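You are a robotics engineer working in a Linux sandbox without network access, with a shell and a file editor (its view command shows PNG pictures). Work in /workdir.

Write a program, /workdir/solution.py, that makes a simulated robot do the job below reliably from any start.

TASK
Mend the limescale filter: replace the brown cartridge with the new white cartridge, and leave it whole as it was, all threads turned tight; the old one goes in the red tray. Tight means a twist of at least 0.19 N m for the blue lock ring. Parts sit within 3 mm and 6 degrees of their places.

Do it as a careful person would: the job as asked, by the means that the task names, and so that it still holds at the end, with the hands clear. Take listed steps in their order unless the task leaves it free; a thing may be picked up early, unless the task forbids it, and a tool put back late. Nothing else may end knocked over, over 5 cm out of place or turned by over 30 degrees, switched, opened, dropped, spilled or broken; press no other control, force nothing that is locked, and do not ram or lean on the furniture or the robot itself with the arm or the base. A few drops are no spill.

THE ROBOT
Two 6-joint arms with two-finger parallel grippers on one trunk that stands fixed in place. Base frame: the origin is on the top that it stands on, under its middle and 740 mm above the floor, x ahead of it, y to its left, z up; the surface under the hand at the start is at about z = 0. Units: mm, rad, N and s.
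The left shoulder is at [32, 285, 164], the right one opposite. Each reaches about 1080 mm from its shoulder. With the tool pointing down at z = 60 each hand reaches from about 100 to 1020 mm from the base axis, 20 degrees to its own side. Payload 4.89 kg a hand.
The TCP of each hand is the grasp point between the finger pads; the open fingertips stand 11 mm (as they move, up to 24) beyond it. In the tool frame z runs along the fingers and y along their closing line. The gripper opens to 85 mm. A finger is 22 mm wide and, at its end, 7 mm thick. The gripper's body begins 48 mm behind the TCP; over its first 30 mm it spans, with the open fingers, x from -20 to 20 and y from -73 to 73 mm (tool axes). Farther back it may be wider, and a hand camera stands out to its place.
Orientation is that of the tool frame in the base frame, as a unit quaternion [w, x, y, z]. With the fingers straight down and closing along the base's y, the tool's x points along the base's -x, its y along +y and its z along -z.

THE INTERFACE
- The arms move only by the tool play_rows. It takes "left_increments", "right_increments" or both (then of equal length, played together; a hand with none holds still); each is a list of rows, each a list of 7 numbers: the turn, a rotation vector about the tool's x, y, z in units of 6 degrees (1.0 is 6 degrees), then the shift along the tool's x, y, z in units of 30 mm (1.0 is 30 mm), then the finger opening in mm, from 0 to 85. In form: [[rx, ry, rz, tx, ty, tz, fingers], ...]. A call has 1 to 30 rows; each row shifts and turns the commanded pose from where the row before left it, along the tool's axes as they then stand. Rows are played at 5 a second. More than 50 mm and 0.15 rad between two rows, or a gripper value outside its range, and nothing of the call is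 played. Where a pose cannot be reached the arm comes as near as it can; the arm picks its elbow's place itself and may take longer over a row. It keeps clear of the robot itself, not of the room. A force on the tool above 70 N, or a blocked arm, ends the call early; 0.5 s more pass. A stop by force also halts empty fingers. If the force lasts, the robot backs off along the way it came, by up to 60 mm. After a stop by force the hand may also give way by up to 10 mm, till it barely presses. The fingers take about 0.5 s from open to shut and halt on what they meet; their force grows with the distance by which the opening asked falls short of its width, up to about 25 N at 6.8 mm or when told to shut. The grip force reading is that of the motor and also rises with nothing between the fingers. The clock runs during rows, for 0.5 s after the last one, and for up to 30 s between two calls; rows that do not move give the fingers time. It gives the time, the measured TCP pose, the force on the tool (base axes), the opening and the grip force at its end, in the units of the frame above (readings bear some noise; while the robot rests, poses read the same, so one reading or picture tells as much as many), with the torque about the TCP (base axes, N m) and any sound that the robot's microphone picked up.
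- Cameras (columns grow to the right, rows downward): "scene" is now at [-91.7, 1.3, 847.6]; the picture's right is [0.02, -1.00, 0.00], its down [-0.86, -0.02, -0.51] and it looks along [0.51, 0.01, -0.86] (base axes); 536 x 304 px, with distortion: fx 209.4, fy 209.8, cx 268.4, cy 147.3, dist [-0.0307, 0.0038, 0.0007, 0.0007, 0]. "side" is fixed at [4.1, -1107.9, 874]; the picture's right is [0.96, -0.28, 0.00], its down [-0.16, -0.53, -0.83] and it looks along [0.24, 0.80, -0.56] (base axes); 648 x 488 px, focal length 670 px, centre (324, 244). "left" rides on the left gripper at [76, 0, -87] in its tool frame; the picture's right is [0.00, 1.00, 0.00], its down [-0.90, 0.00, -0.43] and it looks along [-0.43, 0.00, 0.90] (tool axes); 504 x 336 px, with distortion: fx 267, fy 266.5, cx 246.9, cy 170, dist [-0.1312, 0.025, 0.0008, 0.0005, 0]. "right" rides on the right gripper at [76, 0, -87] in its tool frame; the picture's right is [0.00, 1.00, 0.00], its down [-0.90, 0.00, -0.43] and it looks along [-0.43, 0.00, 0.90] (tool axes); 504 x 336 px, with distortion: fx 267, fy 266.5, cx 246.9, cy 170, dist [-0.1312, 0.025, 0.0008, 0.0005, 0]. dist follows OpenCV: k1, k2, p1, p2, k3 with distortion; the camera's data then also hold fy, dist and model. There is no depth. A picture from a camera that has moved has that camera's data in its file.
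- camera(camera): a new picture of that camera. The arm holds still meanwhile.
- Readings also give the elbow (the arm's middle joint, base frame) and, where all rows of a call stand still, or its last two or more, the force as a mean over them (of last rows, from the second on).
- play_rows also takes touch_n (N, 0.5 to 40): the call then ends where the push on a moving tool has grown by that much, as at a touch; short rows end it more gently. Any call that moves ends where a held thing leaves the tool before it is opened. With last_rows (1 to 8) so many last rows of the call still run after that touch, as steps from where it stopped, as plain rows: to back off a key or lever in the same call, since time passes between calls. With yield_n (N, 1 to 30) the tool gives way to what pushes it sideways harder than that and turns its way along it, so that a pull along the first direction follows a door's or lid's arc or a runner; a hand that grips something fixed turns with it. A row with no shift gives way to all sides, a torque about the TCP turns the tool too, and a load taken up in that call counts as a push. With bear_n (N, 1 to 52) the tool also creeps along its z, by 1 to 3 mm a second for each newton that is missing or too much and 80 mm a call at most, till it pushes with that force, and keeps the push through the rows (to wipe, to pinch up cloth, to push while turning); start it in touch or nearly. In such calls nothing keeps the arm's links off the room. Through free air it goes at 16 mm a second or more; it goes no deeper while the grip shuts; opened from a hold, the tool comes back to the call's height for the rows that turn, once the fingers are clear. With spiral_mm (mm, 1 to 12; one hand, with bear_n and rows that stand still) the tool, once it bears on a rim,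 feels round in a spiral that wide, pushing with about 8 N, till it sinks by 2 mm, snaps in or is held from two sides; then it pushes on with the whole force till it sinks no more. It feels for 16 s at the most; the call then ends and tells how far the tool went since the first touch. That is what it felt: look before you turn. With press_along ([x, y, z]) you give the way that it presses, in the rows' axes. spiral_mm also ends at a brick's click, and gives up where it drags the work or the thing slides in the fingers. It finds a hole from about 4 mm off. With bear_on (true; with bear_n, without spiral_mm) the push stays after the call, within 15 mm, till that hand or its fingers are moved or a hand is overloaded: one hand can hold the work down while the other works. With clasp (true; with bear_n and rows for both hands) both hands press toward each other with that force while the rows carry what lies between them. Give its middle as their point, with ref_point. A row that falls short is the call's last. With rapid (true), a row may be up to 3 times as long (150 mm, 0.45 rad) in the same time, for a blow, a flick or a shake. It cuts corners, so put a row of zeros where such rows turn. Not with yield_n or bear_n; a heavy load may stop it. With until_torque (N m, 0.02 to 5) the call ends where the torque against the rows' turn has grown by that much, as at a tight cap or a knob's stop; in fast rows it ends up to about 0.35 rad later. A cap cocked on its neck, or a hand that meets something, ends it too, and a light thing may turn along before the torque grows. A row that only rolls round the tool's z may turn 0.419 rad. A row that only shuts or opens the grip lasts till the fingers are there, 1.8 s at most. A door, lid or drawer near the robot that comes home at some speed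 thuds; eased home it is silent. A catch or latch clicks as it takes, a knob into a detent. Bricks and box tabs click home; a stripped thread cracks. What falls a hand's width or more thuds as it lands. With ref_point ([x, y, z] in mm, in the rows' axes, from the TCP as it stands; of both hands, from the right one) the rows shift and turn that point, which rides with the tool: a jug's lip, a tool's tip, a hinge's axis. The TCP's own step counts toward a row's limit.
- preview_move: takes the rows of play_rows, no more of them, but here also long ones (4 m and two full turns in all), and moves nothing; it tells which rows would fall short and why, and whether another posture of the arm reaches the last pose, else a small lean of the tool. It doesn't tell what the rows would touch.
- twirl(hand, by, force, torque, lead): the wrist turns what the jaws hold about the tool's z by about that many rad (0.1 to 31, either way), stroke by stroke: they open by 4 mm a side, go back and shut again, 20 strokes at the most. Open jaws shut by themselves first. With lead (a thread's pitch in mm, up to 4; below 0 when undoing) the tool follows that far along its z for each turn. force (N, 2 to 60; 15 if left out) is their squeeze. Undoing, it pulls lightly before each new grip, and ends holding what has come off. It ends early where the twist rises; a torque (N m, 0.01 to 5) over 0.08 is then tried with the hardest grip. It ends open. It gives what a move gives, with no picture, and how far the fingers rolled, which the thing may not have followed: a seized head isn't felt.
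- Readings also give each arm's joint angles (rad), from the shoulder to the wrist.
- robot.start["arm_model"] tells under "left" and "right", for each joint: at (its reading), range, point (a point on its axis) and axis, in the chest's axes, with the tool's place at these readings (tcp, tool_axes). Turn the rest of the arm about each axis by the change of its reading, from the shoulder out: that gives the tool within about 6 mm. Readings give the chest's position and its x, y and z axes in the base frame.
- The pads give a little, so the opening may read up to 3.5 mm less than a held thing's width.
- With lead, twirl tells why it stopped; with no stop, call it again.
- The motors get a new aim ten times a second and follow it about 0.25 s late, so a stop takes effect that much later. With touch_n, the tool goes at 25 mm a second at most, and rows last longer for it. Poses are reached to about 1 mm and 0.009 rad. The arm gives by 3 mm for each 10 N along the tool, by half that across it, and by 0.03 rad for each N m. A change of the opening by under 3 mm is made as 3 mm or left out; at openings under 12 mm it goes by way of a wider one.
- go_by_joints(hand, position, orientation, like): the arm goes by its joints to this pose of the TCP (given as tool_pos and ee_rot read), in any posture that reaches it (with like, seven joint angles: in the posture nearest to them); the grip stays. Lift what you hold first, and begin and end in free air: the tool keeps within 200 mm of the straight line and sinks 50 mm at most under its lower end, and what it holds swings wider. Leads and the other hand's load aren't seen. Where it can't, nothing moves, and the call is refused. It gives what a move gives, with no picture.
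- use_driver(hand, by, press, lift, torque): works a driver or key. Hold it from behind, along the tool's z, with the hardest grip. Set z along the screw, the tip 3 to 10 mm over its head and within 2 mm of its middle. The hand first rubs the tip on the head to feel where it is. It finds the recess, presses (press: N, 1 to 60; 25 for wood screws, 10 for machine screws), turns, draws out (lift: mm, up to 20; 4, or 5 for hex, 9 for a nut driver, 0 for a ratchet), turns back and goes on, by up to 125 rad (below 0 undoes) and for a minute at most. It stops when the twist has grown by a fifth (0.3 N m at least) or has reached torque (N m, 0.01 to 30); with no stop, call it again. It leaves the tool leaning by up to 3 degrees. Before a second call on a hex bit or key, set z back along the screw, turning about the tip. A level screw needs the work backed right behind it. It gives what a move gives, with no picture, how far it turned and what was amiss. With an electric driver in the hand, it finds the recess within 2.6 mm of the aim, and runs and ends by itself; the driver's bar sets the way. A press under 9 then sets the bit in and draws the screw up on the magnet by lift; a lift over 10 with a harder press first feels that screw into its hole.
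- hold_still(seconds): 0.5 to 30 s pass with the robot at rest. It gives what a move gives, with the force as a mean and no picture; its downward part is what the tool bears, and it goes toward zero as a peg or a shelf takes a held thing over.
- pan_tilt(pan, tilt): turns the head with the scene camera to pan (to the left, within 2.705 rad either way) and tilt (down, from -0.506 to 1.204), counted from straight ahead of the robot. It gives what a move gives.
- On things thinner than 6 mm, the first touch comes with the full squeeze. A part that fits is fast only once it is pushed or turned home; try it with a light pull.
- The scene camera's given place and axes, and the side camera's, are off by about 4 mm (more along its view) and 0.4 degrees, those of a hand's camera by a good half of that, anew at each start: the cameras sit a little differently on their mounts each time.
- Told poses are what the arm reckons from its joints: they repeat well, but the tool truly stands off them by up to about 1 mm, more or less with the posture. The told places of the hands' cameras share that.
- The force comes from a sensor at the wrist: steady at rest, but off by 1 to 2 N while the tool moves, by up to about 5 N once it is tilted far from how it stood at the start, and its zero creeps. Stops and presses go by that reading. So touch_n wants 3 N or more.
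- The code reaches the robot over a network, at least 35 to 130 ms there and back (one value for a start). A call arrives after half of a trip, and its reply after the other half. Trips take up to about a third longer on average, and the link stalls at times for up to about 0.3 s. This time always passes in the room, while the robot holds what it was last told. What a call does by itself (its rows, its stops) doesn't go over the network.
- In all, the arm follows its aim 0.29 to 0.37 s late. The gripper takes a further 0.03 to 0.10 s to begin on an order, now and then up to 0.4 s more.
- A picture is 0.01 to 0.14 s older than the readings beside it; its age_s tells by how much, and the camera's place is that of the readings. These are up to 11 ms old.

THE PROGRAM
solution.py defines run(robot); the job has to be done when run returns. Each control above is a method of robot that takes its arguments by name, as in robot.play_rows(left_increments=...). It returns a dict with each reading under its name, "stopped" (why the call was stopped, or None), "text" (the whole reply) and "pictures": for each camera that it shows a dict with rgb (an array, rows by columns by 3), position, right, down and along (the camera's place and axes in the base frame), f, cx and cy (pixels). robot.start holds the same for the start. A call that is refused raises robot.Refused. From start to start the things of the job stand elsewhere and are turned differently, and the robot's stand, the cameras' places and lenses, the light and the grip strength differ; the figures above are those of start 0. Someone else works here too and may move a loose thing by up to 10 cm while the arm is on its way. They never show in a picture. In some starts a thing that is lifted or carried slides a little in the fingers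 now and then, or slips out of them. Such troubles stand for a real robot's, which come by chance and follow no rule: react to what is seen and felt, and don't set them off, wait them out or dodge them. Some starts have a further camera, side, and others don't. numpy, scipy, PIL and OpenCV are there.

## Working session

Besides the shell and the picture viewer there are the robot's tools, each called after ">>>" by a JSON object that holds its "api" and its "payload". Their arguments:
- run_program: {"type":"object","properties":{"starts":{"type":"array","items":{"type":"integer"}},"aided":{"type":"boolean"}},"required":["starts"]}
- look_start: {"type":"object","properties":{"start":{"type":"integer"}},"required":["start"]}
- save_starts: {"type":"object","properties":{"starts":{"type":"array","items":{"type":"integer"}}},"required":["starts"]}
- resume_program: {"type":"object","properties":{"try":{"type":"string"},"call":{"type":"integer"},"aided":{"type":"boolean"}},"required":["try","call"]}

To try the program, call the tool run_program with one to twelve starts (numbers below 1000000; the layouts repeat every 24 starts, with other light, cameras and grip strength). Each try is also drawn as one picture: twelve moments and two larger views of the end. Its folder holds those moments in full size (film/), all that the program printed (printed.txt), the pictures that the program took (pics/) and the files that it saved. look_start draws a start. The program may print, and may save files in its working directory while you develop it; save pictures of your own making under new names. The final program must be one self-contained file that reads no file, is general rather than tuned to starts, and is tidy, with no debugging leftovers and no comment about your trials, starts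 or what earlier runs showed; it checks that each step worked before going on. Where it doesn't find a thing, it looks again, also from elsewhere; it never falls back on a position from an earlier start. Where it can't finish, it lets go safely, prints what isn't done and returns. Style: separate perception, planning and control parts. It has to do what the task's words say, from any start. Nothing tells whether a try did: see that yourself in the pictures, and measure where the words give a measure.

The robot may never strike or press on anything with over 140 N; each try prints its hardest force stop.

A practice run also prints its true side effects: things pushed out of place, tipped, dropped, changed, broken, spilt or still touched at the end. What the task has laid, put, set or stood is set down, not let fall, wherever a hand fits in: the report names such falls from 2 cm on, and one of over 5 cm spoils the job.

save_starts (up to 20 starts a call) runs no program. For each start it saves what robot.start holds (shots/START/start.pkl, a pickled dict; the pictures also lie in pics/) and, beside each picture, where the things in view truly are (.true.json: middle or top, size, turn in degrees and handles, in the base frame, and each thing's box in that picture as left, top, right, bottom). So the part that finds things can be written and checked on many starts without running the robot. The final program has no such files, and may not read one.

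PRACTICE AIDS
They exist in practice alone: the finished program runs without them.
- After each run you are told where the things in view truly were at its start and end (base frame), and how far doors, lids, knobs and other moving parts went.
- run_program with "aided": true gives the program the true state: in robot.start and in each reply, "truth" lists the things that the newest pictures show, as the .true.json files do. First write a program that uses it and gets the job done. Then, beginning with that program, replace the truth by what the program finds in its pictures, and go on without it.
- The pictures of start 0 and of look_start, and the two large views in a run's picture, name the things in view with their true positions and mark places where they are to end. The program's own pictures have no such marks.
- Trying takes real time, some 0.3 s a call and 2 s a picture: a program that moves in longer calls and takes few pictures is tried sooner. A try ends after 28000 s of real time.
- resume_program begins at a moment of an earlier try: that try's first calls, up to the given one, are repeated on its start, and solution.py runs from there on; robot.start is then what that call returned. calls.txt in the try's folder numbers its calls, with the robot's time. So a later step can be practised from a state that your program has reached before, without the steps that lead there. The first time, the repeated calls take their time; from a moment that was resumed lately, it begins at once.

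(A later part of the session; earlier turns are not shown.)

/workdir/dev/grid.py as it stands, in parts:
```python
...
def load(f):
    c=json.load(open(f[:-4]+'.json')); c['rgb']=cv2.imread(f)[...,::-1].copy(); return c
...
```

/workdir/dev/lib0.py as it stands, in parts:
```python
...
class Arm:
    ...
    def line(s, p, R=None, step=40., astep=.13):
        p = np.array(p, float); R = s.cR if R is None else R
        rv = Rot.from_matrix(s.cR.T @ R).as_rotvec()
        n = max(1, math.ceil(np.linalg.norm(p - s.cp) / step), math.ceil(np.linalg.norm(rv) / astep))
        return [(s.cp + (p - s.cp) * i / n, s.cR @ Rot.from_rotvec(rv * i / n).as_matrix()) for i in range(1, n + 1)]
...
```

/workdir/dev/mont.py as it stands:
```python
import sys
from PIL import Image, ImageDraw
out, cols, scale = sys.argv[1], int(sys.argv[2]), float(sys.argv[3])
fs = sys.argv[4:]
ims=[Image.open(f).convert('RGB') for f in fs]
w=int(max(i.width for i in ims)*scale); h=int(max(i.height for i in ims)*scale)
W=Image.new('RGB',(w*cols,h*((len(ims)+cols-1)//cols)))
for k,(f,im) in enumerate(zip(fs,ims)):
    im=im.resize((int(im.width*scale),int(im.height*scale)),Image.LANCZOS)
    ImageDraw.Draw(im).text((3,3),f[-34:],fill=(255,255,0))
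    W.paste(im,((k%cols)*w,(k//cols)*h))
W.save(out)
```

>>> {"api": "run_program", "payload": {"starts": [14,15,16,17,18,19,20,21,22,23], "aided": true}}

```text
start 14: the program ran to its end; ended at 100 s after 49 calls; force stops 0; side effects: none; picture: runs/016_start14/film.png
truly, at the start (base frame, mm): limescale filter head middle [77.0, -125.0, 29.0], turned 133.0 degrees; white cartridge middle [310.0, -118.0, 14.0], turned 40.0 degrees; clear filter dome middle [77.0, -125.0, 85.0], turned 133.0 degrees; blue lock ring middle [77.0, -125.0, 52.0], turned 133.0 degrees; brown cartridge middle [77.0, -125.0, 80.0], turned 133.0 degrees; scale scrap top [-4.0, 194.0, 4.0], turned 130.0 degrees; blue pyjama top middle [296.0, -506.0, 23.0], its own corners (two of the hem, then the upper outer ends) [[345.0, -430.0, 2.0], [254.0, -438.0, 15.0], [195.0, -484.0, 11.0], [393.0, -553.0, 1.0]], the middle of its top edge [197.0, -559.0, 14.0], 24% lying open; yellow soap middle [474.0, 57.0, 11.0], turned 144.0 degrees; cartridge stand middle [397.0, -164.0, 10.0], turned 129.0 degrees
truly, at the end (base frame, mm): limescale filter head middle [77.0, -125.0, 29.0], turned 133.0 degrees; white cartridge middle [310.0, -118.0, 14.0], turned 40.0 degrees; clear filter dome middle [77.0, -125.0, 85.0], turned 133.0 degrees; blue lock ring middle [77.0, -125.0, 52.0], turned 133.0 degrees; brown cartridge middle [77.0, -125.0, 80.0], turned 133.0 degrees; scale scrap top [-4.0, 194.0, 4.0], turned 130.0 degrees

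start 15: the program ran to its end; ended at 82 s after 45 calls; force stops 0; side effects: none; picture: runs/016_start15/film.png
truly, at the start (base frame, mm): limescale filter head middle [306.0, -38.0, 29.0], turned -82.0 degrees; white cartridge middle [227.0, 228.0, 14.0], turned 68.0 degrees; clear filter dome middle [306.0, -38.0, 85.0], turned -82.0 degrees; blue lock ring middle [306.0, -38.0, 52.0], turned -82.0 degrees; brown cartridge middle [306.0, -38.0, 80.0], turned -82.0 degrees; scale scrap top [292.0, -271.0, 4.0], turned -107.0 degrees; limescale filter leaflet middle [627.0, -422.0, 133.0], turned -87.0 degrees; blue pyjama top middle [599.0, 368.0, 23.0], its own corners (two of the hem, then the upper outer ends) [[510.0, 348.0, 2.0], [580.0, 289.0, 15.0], [654.0, 280.0, 11.0], [563.0, 469.0, 1.0]], the middle of its top edge [706.0, 335.0, 14.0], 24% lying open; red tray middle [292.0, -271.0, 15.0], turned -107.0 degrees; cartridge stand middle [311.0, 172.0, 10.0], turned -105.0 degrees
truly, at the end (base frame, mm): limescale filter head middle [306.0, -38.0, 29.0], turned -82.0 degrees; white cartridge middle [227.0, 228.0, 14.0], turned 68.0 degrees; clear filter dome middle [306.0, -38.0, 85.0], turned -82.0 degrees; blue lock ring middle [306.0, -38.0, 52.0], turned -82.0 degrees; brown cartridge middle [306.0, -38.0, 80.0], turned -82.0 degrees; scale scrap top [292.0, -271.0, 4.0], turned -107.0 degrees; wet flannel middle [447.0, -830.0, 35.0], its own corners [[574.0, -812.0, 23.0], [486.0, -807.0, 23.0], [301.0, -861.0, 23.0], [493.0, -924.0, 24.0]], 49% lying open; damp guest towel middle [153.0, -872.0, 35.0], its own corners [[244.0, -841.0, 23.0], [144.0, -786.0, 23.0], [-5.0, -964.0, 23.0], [249.0, -978.0, 24.0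]], 49% lying open

start 16: the program ran to its end; ended at 90 s after 45 calls; force stops 0; side effects: none; picture: runs/016_start16/film.png
truly, at the start (base frame, mm): limescale filter head middle [175.0, 74.0, 29.0], turned -28.0 degrees; white cartridge middle [152.0, 219.0, 46.0], turned -38.0 degrees; clear filter dome middle [175.0, 74.0, 85.0], turned -28.0 degrees; blue lock ring middle [175.0, 74.0, 52.0], turned -28.0 degrees; brown cartridge middle [175.0, 74.0, 80.0], turned -28.0 degrees; scale scrap top [85.0, -231.0, 4.0], turned -79.0 degrees; blue pyjama top middle [399.0, 418.0, 23.0], its own corners (two of the hem, then the upper outer ends) [[310.0, 398.0, 2.0], [380.0, 339.0, 15.0], [454.0, 330.0, 11.0], [364.0, 519.0, 1.0]], the middle of its top edge [506.0, 384.0, 14.0], 24% lying open; limescale filter leaflet middle [419.0, -329.0, 133.0], turned -87.0 degrees
truly, at the end (base frame, mm): limescale filter head middle [175.0, 74.0, 29.0], turned -28.0 degrees; white cartridge middle [152.0, 219.0, 46.0], turned -38.0 degrees; clear filter dome middle [175.0, 74.0, 85.0], turned -28.0 degrees; blue lock ring middle [175.0, 74.0, 52.0], turned -28.0 degrees; brown cartridge middle [175.0, 74.0, 80.0], turned -28.0 degrees; scale scrap top [85.0, -231.0, 4.0], turned -79.0 degrees; wet flannel middle [247.0, -780.0, 35.0], its own corners [[373.0, -762.0, 23.0], [286.0, -758.0, 23.0], [100.0, -811.0, 23.0], [293.0, -874.0, 24.0]], 49% lying open

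start 17: the program ran to its end; ended at 85 s after 45 calls; force stops 0; side effects: none; picture: runs/016_start17/film.png
truly, at the start (base frame, mm): limescale filter head middle [210.0, -87.0, 29.0], turned -66.0 degrees; white cartridge middle [254.0, 242.0, 46.0], turned -1.0 degrees; clear filter dome middle [210.0, -87.0, 85.0], turned -66.0 degrees; blue lock ring middle [210.0, -87.0, 52.0], turned -66.0 degrees; brown cartridge middle [210.0, -87.0, 80.0], turned -66.0 degrees; scale scrap top [243.0, -288.0, 4.0], turned -68.0 degrees; limescale filter leaflet middle [521.0, -353.0, 133.0], turned -98.0 degrees; cartridge stand middle [259.0, 188.0, 10.0], turned -54.0 degrees; red tray middle [243.0, -288.0, 15.0], turned -68.0 degrees; blue pyjama top middle [498.0, 418.0, 23.0], its own corners (two of the hem, then the upper outer ends) [[410.0, 398.0, 2.0], [480.0, 339.0, 15.0], [554.0, 330.0, 11.0], [463.0, 519.0, 1.0]], the middle of its top edge [606.0, 385.0, 14.0], 24% lying open
truly, at the end (base frame, mm): limescale filter head middle [210.0, -87.0, 29.0], turned -66.0 degrees; white cartridge middle [254.0, 242.0, 46.0], turned -1.0 degrees; clear filter dome middle [210.0, -87.0, 85.0], turned -66.0 degrees; blue lock ring middle [210.0, -87.0, 52.0], turned -66.0 degrees; brown cartridge middle [210.0, -87.0, 80.0], turned -66.0 degrees; scale scrap top [243.0, -288.0, 4.0], turned -68.0 degrees; wet flannel middle [347.0, -780.0, 35.0], its own corners [[474.0, -762.0, 23.0], [386.0, -757.0, 23.0], [201.0, -811.0, 23.0], [393.0, -874.0, 24.0]], 49% lying open; damp guest towel middle [53.0, -822.0, 35.0], its own corners [[144.0, -791.0, 23.0], [44.0, -736.0, 23.0], [-105.0, -914.0, 23.0], [149.0, -928.0, 24.0]],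 49% lying open

start 18: the program ran to its end; ended at 82 s after 45 calls; force stops 0; side effects: none; picture: runs/016_start18/film.png
truly, at the start (base frame, mm): limescale filter head middle [225.0, 40.0, 29.0], turned -36.0 degrees; white cartridge middle [201.0, 232.0, 46.0], turned 60.0 degrees; clear filter dome middle [225.0, 40.0, 85.0], turned -36.0 degrees; blue lock ring middle [225.0, 40.0, 52.0], turned -36.0 degrees; brown cartridge middle [225.0, 40.0, 80.0], turned -36.0 degrees; scale scrap top [227.0, -246.0, 4.0], turned -81.0 degrees; limescale filter leaflet middle [487.0, -397.0, 133.0], turned -86.0 degrees; blue pyjama top middle [449.0, 368.0, 23.0], its own corners (two of the hem, then the upper outer ends) [[360.0, 348.0, 2.0], [430.0, 289.0, 15.0], [504.0, 280.0, 11.0], [414.0, 469.0, 1.0]], the middle of its top edge [556.0, 334.0, 14.0], 24% lying open; red tray middle [227.0, -246.0, 15.0], turned -81.0 degrees
truly, at the end (base frame, mm): limescale filter head middle [225.0, 40.0, 29.0], turned -36.0 degrees; white cartridge middle [201.0, 232.0, 46.0], turned 60.0 degrees; clear filter dome middle [225.0, 40.0, 85.0], turned -36.0 degrees; blue lock ring middle [225.0, 40.0, 52.0], turned -36.0 degrees; brown cartridge middle [225.0, 40.0, 80.0], turned -36.0 degrees; scale scrap top [227.0, -246.0, 4.0], turned -81.0 degrees; wet flannel middle [297.0, -830.0, 35.0], its own corners [[423.0, -812.0, 23.0], [336.0, -808.0, 23.0], [150.0, -861.0, 23.0], [343.0, -924.0, 24.0]], 49% lying open

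start 19: the program ran to its end; ended at 85 s after 45 calls; force stops 0; side effects: none; picture: runs/016_start19/film.png
truly, at the start (base frame, mm): limescale filter head middle [297.0, -36.0, 29.0], turned -60.0 degrees; white cartridge middle [245.0, 271.0, 38.0], turned 59.0 degrees; clear filter dome middle [297.0, -36.0, 85.0], turned -60.0 degrees; blue lock ring middle [297.0, -36.0, 52.0], turned -60.0 degrees; brown cartridge middle [297.0, -36.0, 80.0], turned -60.0 degrees; scale scrap top [236.0, -306.0, 4.0], turned -109.0 degrees; limescale filter leaflet middle [479.0, -363.0, 133.0], turned -86.0 degrees; blue pyjama top middle [499.0, 418.0, 23.0], its own corners (two of the hem, then the upper outer ends) [[410.0, 398.0, 2.0], [480.0, 339.0, 15.0], [554.0, 330.0, 11.0], [464.0, 519.0, 1.0]], the middle of its top edge [606.0, 384.0, 14.0], 24% lying open; cartridge stand middle [181.0, 224.0, 10.0], turned -109.0 degrees
truly, at the end (base frame, mm): limescale filter head middle [297.0, -36.0, 29.0], turned -60.0 degrees; white cartridge middle [245.0, 271.0, 38.0], turned 59.0 degrees; clear filter dome middle [297.0, -36.0, 85.0], turned -60.0 degrees; blue lock ring middle [297.0, -36.0, 52.0], turned -60.0 degrees; brown cartridge middle [297.0, -36.0, 80.0], turned -60.0 degrees; scale scrap top [236.0, -306.0, 4.0], turned -109.0 degrees; wet flannel middle [347.0, -780.0, 35.0], its own corners [[473.0, -762.0, 23.0], [386.0, -758.0, 23.0], [200.0, -811.0, 23.0], [393.0, -874.0, 24.0]], 49% lying open; damp guest towel middle [52.0, -822.0, 35.0], its own corners [[143.0, -791.0, 23.0], [44.0, -736.0, 23.0], [-106.0, -914.0, 23.0], [149.0, -928.0, 24.0]], 49% lying open

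start 20: the program ran to its end; ended at 83 s after 44 calls; force stops 0; side effects: none; picture: runs/016_start20/film.png
truly, at the start (base frame, mm): limescale filter head middle [250.0, 23.0, 29.0], turned -106.0 degrees; white cartridge middle [112.0, 113.0, 14.0], turned 161.0 degrees; clear filter dome middle [250.0, 23.0, 85.0], turned -106.0 degrees; blue lock ring middle [250.0, 23.0, 52.0], turned -106.0 degrees; brown cartridge middle [250.0, 23.0, 80.0], turned -106.0 degrees; scale scrap top [229.0, -335.0, 4.0], turned -122.0 degrees; limescale filter leaflet middle [464.0, -360.0, 133.0], turned -96.0 degrees; blue pyjama top middle [449.0, 368.0, 23.0], its own corners (two of the hem, then the upper outer ends) [[360.0, 348.0, 2.0], [430.0, 289.0, 15.0], [504.0, 280.0, 11.0], [414.0, 469.0, 1.0]], the middle of its top edge [556.0, 334.0, 14.0], 24% lying open; cartridge stand middle [177.0, 186.0, 10.0], turned -114.0 degrees
truly, at the end (base frame, mm): limescale filter head middle [250.0, 23.0, 29.0], turned -106.0 degrees; white cartridge middle [112.0, 113.0, 14.0], turned 161.0 degrees; clear filter dome middle [250.0, 23.0, 85.0], turned -106.0 degrees; blue lock ring middle [250.0, 23.0, 52.0], turned -106.0 degrees; brown cartridge middle [250.0, 23.0, 80.0], turned -106.0 degrees; scale scrap top [229.0, -335.0, 4.0], turned -122.0 degrees; wet flannel middle [297.0, -830.0, 35.0], its own corners [[423.0, -812.0, 23.0], [336.0, -808.0, 23.0], [150.0, -861.0, 23.0], [343.0, -924.0, 24.0]], 49% lying open

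start 21: the program ran to its end; ended at 85 s after 44 calls; force stops 0; side effects: none; picture: runs/016_start21/film.png
truly, at the start (base frame, mm): limescale filter head middle [169.0, 20.0, 29.0], turned -118.0 degrees; white cartridge middle [293.0, 182.0, 14.0], turned -93.0 degrees; clear filter dome middle [169.0, 20.0, 85.0], turned -118.0 degrees; blue lock ring middle [169.0, 20.0, 52.0], turned -118.0 degrees; brown cartridge middle [169.0, 20.0, 80.0], turned -118.0 degrees; scale scrap top [259.0, -285.0, 4.0], turned -107.0 degrees; limescale filter leaflet middle [504.0, -359.0, 133.0], turned -94.0 degrees; blue pyjama top middle [499.0, 368.0, 23.0], its own corners (two of the hem, then the upper outer ends) [[410.0, 348.0, 2.0], [480.0, 289.0, 15.0], [554.0, 280.0, 11.0], [464.0, 469.0, 1.0]], the middle of its top edge [606.0, 334.0, 14.0], 24% lying open
truly, at the end (base frame, mm): limescale filter head middle [169.0, 20.0, 29.0], turned -118.0 degrees; white cartridge middle [293.0, 182.0, 14.0], turned -93.0 degrees; clear filter dome middle [169.0, 20.0, 85.0], turned -118.0 degrees; blue lock ring middle [169.0, 20.0, 52.0], turned -118.0 degrees; brown cartridge middle [169.0, 20.0, 80.0], turned -118.0 degrees; scale scrap top [259.0, -285.0, 4.0], turned -107.0 degrees; wet flannel middle [347.0, -830.0, 35.0], its own corners [[473.0, -812.0, 23.0], [386.0, -808.0, 23.0], [200.0, -861.0, 23.0], [393.0, -924.0, 24.0]], 49% lying open; damp guest towel middle [52.0, -872.0, 35.0], its own corners [[143.0, -841.0, 23.0], [44.0, -786.0, 23.0], [-106.0, -964.0, 23.0], [149.0, -978.0, 24.0]], 49% lying open

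start 22: the program ran to its end; ended at 87 s after 44 calls; force stops 0; side effects: none; picture: runs/016_start22/film.png
truly, at the start (base frame, mm): limescale filter head middle [212.0, 85.0, 29.0], turned -134.0 degrees; white cartridge middle [196.0, 276.0, 46.0], turned -175.0 degrees; clear filter dome middle [212.0, 85.0, 85.0], turned -134.0 degrees; blue lock ring middle [212.0, 85.0, 52.0], turned -134.0 degrees; brown cartridge middle [212.0, 85.0, 80.0], turned -134.0 degrees; scale scrap top [251.0, -166.0, 4.0], turned -94.0 degrees; blue pyjama top middle [499.0, 468.0, 23.0], its own corners (two of the hem, then the upper outer ends) [[410.0, 448.0, 2.0], [480.0, 389.0, 15.0], [554.0, 380.0, 11.0], [464.0, 569.0, 1.0]], the middle of its top edge [606.0, 434.0, 14.0], 24% lying open; limescale filter leaflet middle [527.0, -317.0, 133.0], turned -84.0 degrees; red tray middle [251.0, -166.0, 15.0], turned -94.0 degrees; cartridge stand middle [224.0, 271.0, 10.0], turned -114.0 degrees
truly, at the end (base frame, mm): limescale filter head middle [212.0, 85.0, 29.0], turned -134.0 degrees; white cartridge middle [196.0, 276.0, 46.0], turned -175.0 degrees; clear filter dome middle [212.0, 85.0, 85.0], turned -134.0 degrees; blue lock ring middle [212.0, 85.0, 52.0], turned -134.0 degrees; brown cartridge middle [212.0, 85.0, 80.0], turned -134.0 degrees; scale scrap top [251.0, -166.0, 4.0], turned -94.0 degrees; wet flannel middle [347.0, -730.0, 35.0], its own corners [[473.0, -712.0, 23.0], [386.0, -708.0, 23.0], [200.0, -761.0, 23.0], [393.0, -824.0, 24.0]], 49% lying open; damp guest towel middle [52.0, -772.0, 35.0], its own corners [[143.0, -741.0, 23.0], [44.0, -686.0, 23.0], [-106.0, -864.0, 23.0], [149.0, -878.0, 24.0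]], 49% lying open
short left Pose(p=array([196., 276., 130.]), yaw=0.0, tilt=0.0) room 5 ["left hand out of reach, approached as far as the arm can: row 5 (row 5: the arm would meet the robot's body; short by 13.0 mm and 0.0 rad)"]

start 23: the program ran to its end; ended at 82 s after 45 calls; force stops 0; side effects: none; picture: runs/016_start23/film.png
truly, at the start (base frame, mm): limescale filter head middle [238.0, 82.0, 29.0], turned -135.0 degrees; white cartridge middle [225.0, 283.0, 46.0], turned 33.0 degrees; clear filter dome middle [238.0, 82.0, 85.0], turned -135.0 degrees; blue lock ring middle [238.0, 82.0, 52.0], turned -135.0 degrees; brown cartridge middle [238.0, 82.0, 80.0], turned -135.0 degrees; scale scrap top [234.0, -244.0, 4.0], turned -108.0 degrees; limescale filter leaflet middle [494.0, -339.0, 133.0], turned -96.0 degrees; blue pyjama top middle [499.0, 418.0, 23.0], its own corners (two of the hem, then the upper outer ends) [[410.0, 398.0, 2.0], [480.0, 339.0, 15.0], [554.0, 330.0, 11.0], [464.0, 519.0, 1.0]], the middle of its top edge [606.0, 384.0, 14.0], 24% lying open
truly, at the end (base frame, mm): limescale filter head middle [238.0, 82.0, 29.0], turned -135.0 degrees; white cartridge middle [225.0, 283.0, 46.0], turned 33.0 degrees; clear filter dome middle [238.0, 82.0, 85.0], turned -135.0 degrees; blue lock ring middle [238.0, 82.0, 52.0], turned -135.0 degrees; brown cartridge middle [238.0, 82.0, 80.0], turned -135.0 degrees; scale scrap top [234.0, -244.0, 4.0], turned -108.0 degrees; wet flannel middle [347.0, -780.0, 35.0], its own corners [[473.0, -762.0, 23.0], [386.0, -758.0, 23.0], [200.0, -811.0, 23.0], [393.0, -874.0, 24.0]], 49% lying open; damp guest towel middle [52.0, -822.0, 35.0], its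 own corners [[143.0, -791.0, 23.0], [44.0, -736.0, 23.0], [-106.0, -914.0, 23.0], [149.0, -928.0, 24.0]], 49% lying open
```

```bash
cd /workdir
cat > dev/data.py <<'E'
import pickle, glob, numpy as np
def shots(n):
    f = [g for g in glob.glob('/workdir/runs/01[456]_start%d/shots.pkl' % n)][0]
    return pickle.load(open(f, 'rb'))
E
python3 - <<'E'
import sys; sys.path.insert(0,'dev')
from data import *
s=shots(14)
print([(x['tag'],x['cam']) for x in s])
print({k:(v if not hasattr(v,'shape') else v.shape) for k,v in s[1]['pic'].items()})
print(s[-1]['truth']['blue lock ring'], s[-1]['truth']['white cartridge'])
E
python3 dev/mont.py pics/m.png 4 0.75 $(ls runs/016_start14/pics/*.png | tail -18)
```

```text
[('scene', 'scene'), ('survey', 'right'), ('survey', 'right'), ('survey', 'right'), ('survey', 'left'), ('survey', 'left'), ('survey', 'left'), ('ring', 'right'), ('ring', 'right'), ('ring', 'right'), ('ring', 'right'), ('tray', 'right'), ('ring', 'left'), ('ring', 'left'), ('ring', 'left'), ('ring', 'left'), ('cart_hi', 'left'), ('cart', 'left')]
{'position': (3,), 'right': (3,), 'down': (3,), 'along': (3,), 'f': 267.0, 'cx': 246.9, 'cy': 170.0, 'fy': 266.5, 'dist': (5,), 'model': 'radial', 'age_s': 0.11, 'rgb': (336, 504, 3)}
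{'name': 'blue lock ring', 'centre': [77.0, -125.0, 52.0], 'size': [58.0, 58.0, 18.0], 'yaw': 133.0, 'tilt': 0, 'foot_top_z': [43.0, 61.0]} {'name': 'white cartridge', 'centre': [310.0, -118.0, 14.0], 'size': [28.0, 28.0, 76.0], 'yaw': 40.0, 'tilt': 90, 'foot_top_z': [-5.0, 33.0]}
```

View /workdir/pics/m.png

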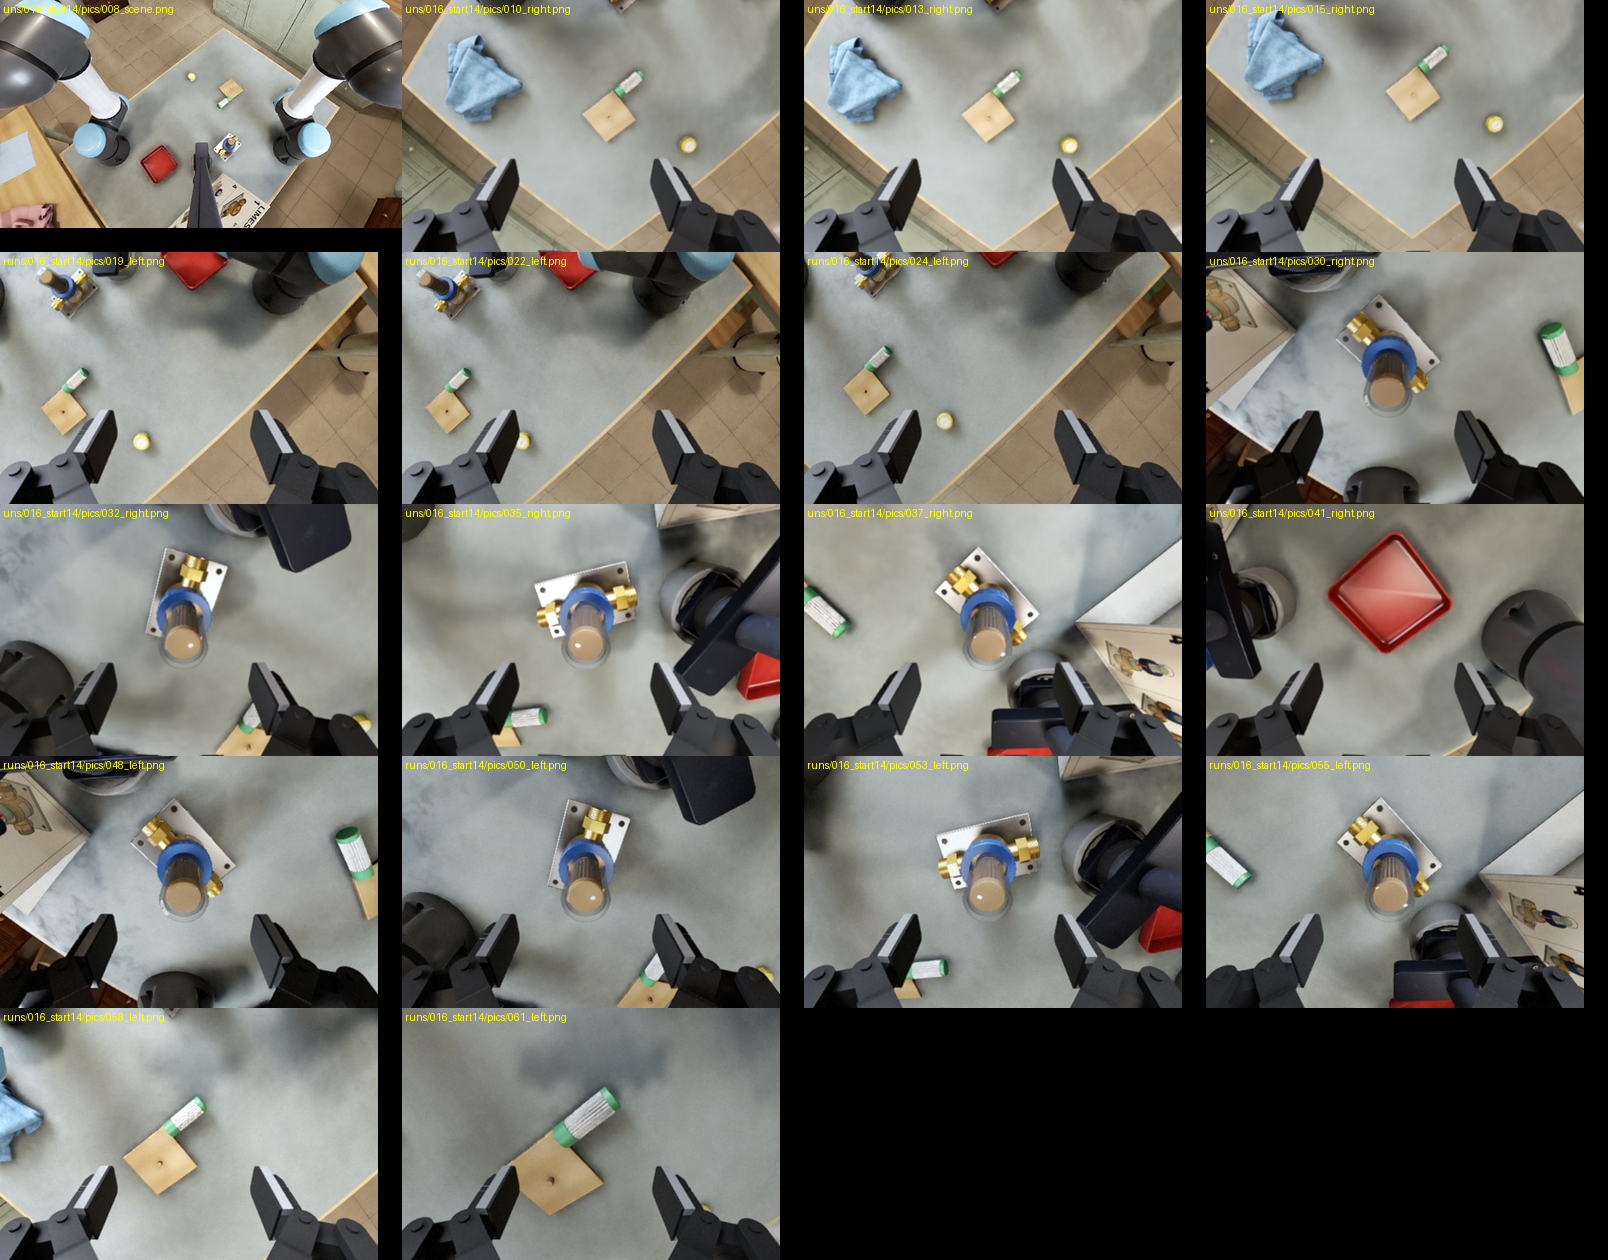

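```bash
cd /workdir && cat > dev/col.py <<'E'
import sys; sys.path.insert(0,'/workdir/dev')
from data import *
import cv2, matplotlib
matplotlib.use('Agg'); import matplotlib.pyplot as plt
def proj(c,P):
    R=np.array([c['right'],c['down'],c['along']]); X=(np.array(P,float).reshape(-1,3)-c['position'])@R.T
    K=np.array([[c['f'],0,c['cx']],[0,c.get('fy',c['f']),c['cy']],[0,0,1]])
    return cv2.projectPoints(X,np.zeros(3),np.zeros(3),K,np.array(c.get('dist',[0]*5),float))[0].reshape(-1,2)
rng=np.random.default_rng(0)
G={k:[] for k in ('ring','cap','tray','table','pyjama','brown','stand')}
def samp(c,P,k):
    uv=proj(c,P).round().astype(int); h,w=c['rgb'].shape[:2]
    ok=(uv[:,0]>=0)&(uv[:,0]<w)&(uv[:,1]>=0)&(uv[:,1]<200)
    G[k].append(c['rgb'][uv[ok,1],uv[ok,0]])
for n in range(24):
    for s in shots(n):
        c=s['pic']; T=s['truth']
        if s['tag']=='ring':
            H=np.array(T['blue lock ring']['centre']); d=np.array(c['position'])-H; a=np.arctan2(d[1],d[0])+rng.uniform(-1.3,1.3,12)
            samp(c,H+np.c_[25*np.cos(a),25*np.sin(a),0*a+8],'ring'); samp(c,H+np.c_[29*np.cos(a),29*np.sin(a),0*a],'ring')
            samp(c,H+np.c_[rng.uniform(-7,7,(6,2)),np.full(6,66)],'brown')
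            samp(c,H+np.c_[90*np.cos(a),90*np.sin(a),0*a-52],'table')
        if s['tag'] in('cart','cart_hi'):
            t=T['white cartridge']; W=np.array(t['centre'])
            if t['tilt']<20: samp(c,W+np.c_[rng.uniform(-7,7,(20,2)),np.full(20,38)],'cap')
            else:
                u=np.array([np.cos(np.radians(t['yaw'])),np.sin(np.radians(t['yaw'])),0])
                for e in(-34,34): samp(c,W+e*u+np.c_[rng.uniform(-1.5,1.5,(10,2)),np.full(10,14)],'cap')
            if 'cartridge stand' in T: samp(c,np.array(T['cartridge stand']['centre'])+np.c_[rng.uniform(-30,30,(20,2)),np.full(20,-2)],'stand')
        if s['tag']=='tray':
            samp(c,np.array(T['red tray']['centre'])+np.c_[rng.uniform(-45,45,(40,2)),np.full(40,-11)],'tray')
        if s['tag']=='survey' and 'blue pyjama top' in T:
            samp(c,np.array(T['blue pyjama top']['centre'])+np.c_[rng.uniform(-30,30,(20,2)),np.zeros(20)],'pyjama')
fig,ax=plt.subplots(1,2,figsize=(16,8))
for k,col in zip(G,('b','g','r','0.5','c','saddlebrown','orange')):
    p=np.vstack(G[k]).astype(float)+4; l=np.log(p)
    ax[0].scatter(l[:,0]-l[:,1],l[:,2]-l[:,1],s=3,c=col,label=k)
    ax[1].scatter(l[:,0]-l[:,1] if k!='ring' and k!='pyjama' else l[:,0]-l[:,2],p.max(1),s=3,c=col)
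ax[0].legend(); ax[0].set_xlabel('ln R/G'); ax[0].set_ylabel('ln B/G'); ax[0].grid(); ax[1].grid()
plt.tight_layout(); plt.savefig('/workdir/pics/m.png',dpi=80)
E
python3 dev/col.py
```

```text
Traceback (most recent call last):
  File "/workdir/dev/col.py", line 3, in <module>
    import cv2, matplotlib
ModuleNotFoundError: No module named 'matplotlib'
```

View /workdir/pics/m.png

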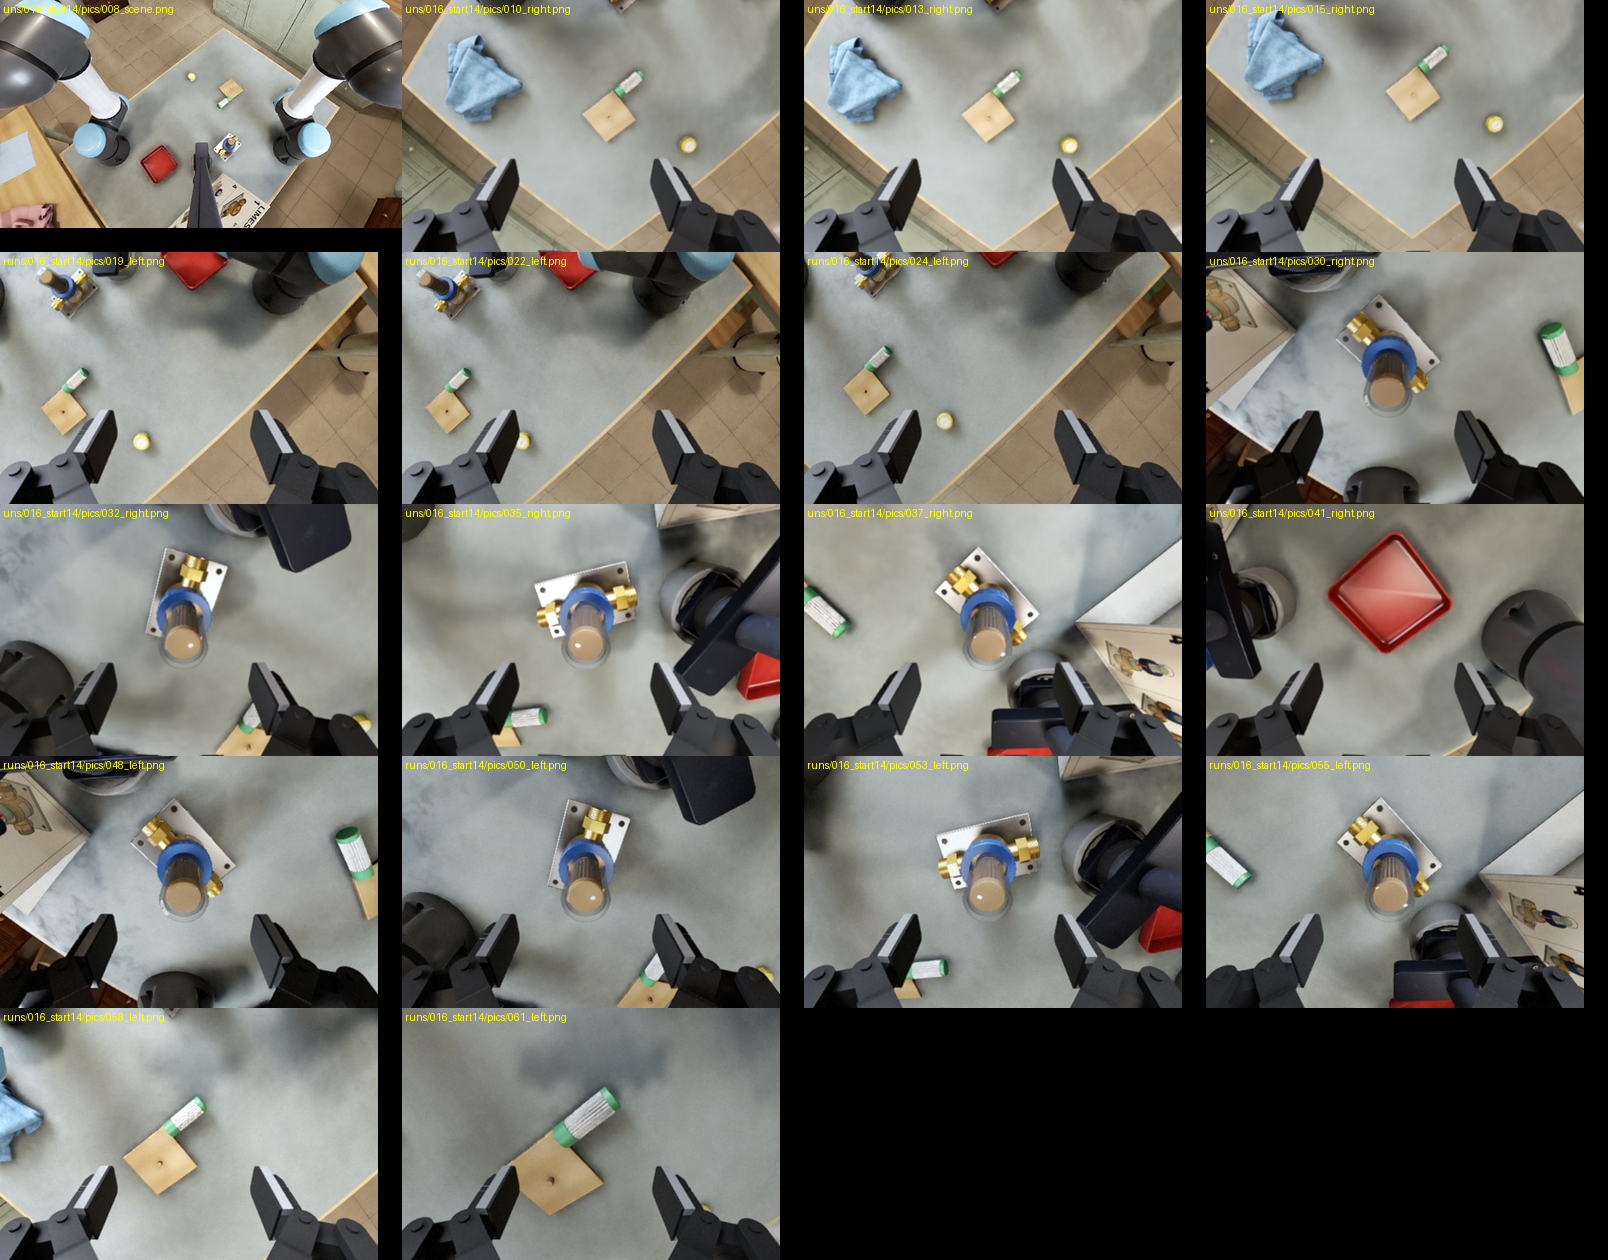

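```bash
cd /workdir && python3 - <<'E'
s=open('dev/col.py').read()
s=s.replace("import cv2, matplotlib\nmatplotlib.use('Agg'); import matplotlib.pyplot as plt","import cv2")
s=s[:s.index('fig,ax')]+'''
im=np.full((700,900,3),255,np.uint8)
def P(a,b): return (int(400+a*200),int(400-b*200))
for v in np.arange(-2,3,.5):
    cv2.line(im,P(v,-2),P(v,2),(220,220,220)); cv2.line(im,P(-2,v),P(3,v),(220,220,220)); cv2.putText(im,'%.1f'%v,(P(v,0)[0],690),0,.4,(0,0,0)); cv2.putText(im,'%.1f'%v,(0,P(0,v)[1]),0,.4,(0,0,0))
for k,col in zip(G,((255,0,0),(0,160,0),(0,0,255),(120,120,120),(255,200,0),(20,60,120),(0,170,255))):
    p=np.vstack(G[k]).astype(float)+4; l=np.log(p)
    for a,b in zip(l[:,0]-l[:,1],l[:,2]-l[:,1]): cv2.circle(im,P(a,b),1,col,-1)
    print(k,'max',np.percentile(p.max(1),[1,50,99]),'R/G',np.percentile(l[:,0]-l[:,1],[2,50,98]).round(2),'B/G',np.percentile(l[:,2]-l[:,1],[2,50,98]).round(2))
cv2.imwrite('/workdir/pics/m.png',im)
'''
open('dev/col.py','w').write(s)
E
python3 dev/col.py
```

```text
ring max [ 33.   137.   245.93] R/G [-0.75 -0.37  0.18] B/G [-0.28  0.38  0.61]
cap max [ 33.82 188.   259.  ] R/G [-0.61 -0.3   0.02] B/G [-0.4  -0.24  0.  ]
tray max [ 91.38 188.   236.  ] R/G [0.52 1.2  1.55] B/G [-0.36 -0.21 -0.09]
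table max [ 84. 172. 237.] R/G [-0.13  0.    0.06] B/G [-0.15 -0.06  0.03]
pyjama max [151.16 213.   249.92] R/G [-0.27 -0.2  -0.07] B/G [0.04 0.11 0.17]
brown max [116.21 178.   238.  ] R/G [0.07 0.2  0.27] B/G [-0.44 -0.33 -0.24]
stand max [ 80.3 212.  259. ] R/G [-0.41  0.13  0.32] B/G [-0.52 -0.3  -0.14]
```

View /workdir/pics/m.png

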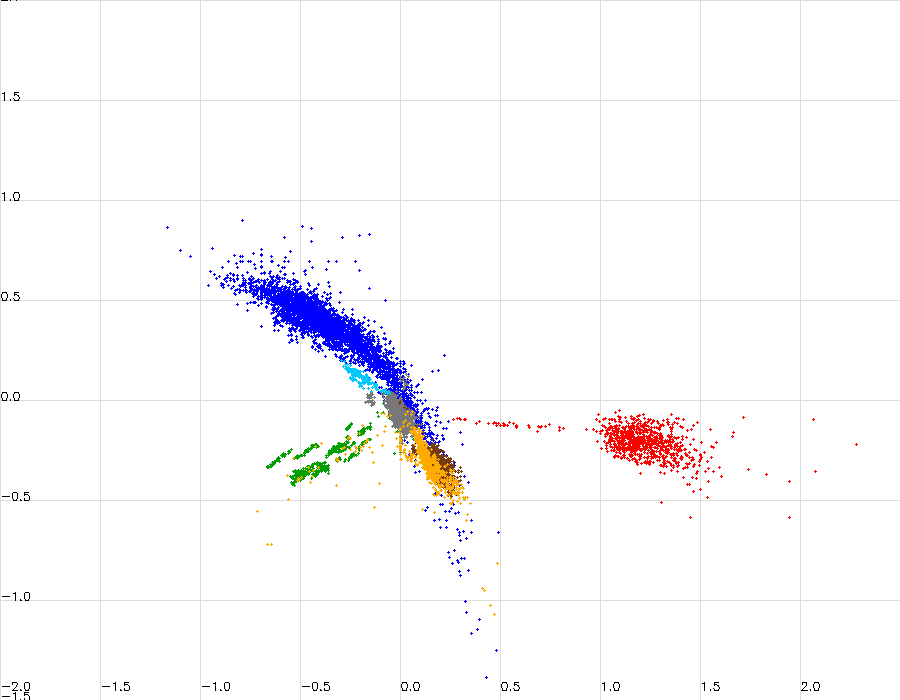

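```bash
cd /workdir && cat >> dev/data.py <<'E'
import cv2
def proj(c,P):
    R=np.array([c['right'],c['down'],c['along']]); X=(np.array(P,float).reshape(-1,3)-c['position'])@R.T
    K=np.array([[c['f'],0,c['cx']],[0,c.get('fy',c['f']),c['cy']],[0,0,1]])
    return cv2.projectPoints(X,np.zeros(3),np.zeros(3),K,np.array(c.get('dist',[0]*5),float))[0].reshape(-1,2)
def crop(im,u,v,r,k):
    im=cv2.copyMakeBorder(im,r,r,r,r,cv2.BORDER_CONSTANT); u=int(np.clip(u,0,im.shape[1]-2*r)); v=int(np.clip(v,0,im.shape[0]-2*r))
    return cv2.resize(im[v:v+2*r,u:u+2*r],None,fx=k,fy=k,interpolation=cv2.INTER_CUBIC)
def sheet(ims,cols,out='/workdir/pics/m.png'):
    ims=list(ims); ims+= [ims[0]*0]*(-len(ims)%cols)
    cv2.imwrite(out,np.vstack([np.hstack(ims[i:i+cols]) for i in range(0,len(ims),cols)])[...,::-1])
E
python3 - <<'E'
import sys; sys.path.insert(0,'dev')
from data import *
ims=[]
for n in range(0,24,2):
    S=shots(n); s=[s for s in S if s['tag']=='ring'][n%8]; u,v=proj(s['pic'],s['truth']['blue lock ring']['centre'])[0]
    ims.append(crop(s['pic']['rgb'],u,v+10,60,2.2))
for n in range(0,24,2):
    S=shots(n); s=[s for s in S if s['tag'] in('cart','cart_hi')][-1]; u,v=proj(s['pic'],s['truth']['white cartridge']['centre'])[0]
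    ims.append(crop(s['pic']['rgb'],u,v+5,60,2.2))
sheet(ims,6)
E
```

```text
(no output)
```

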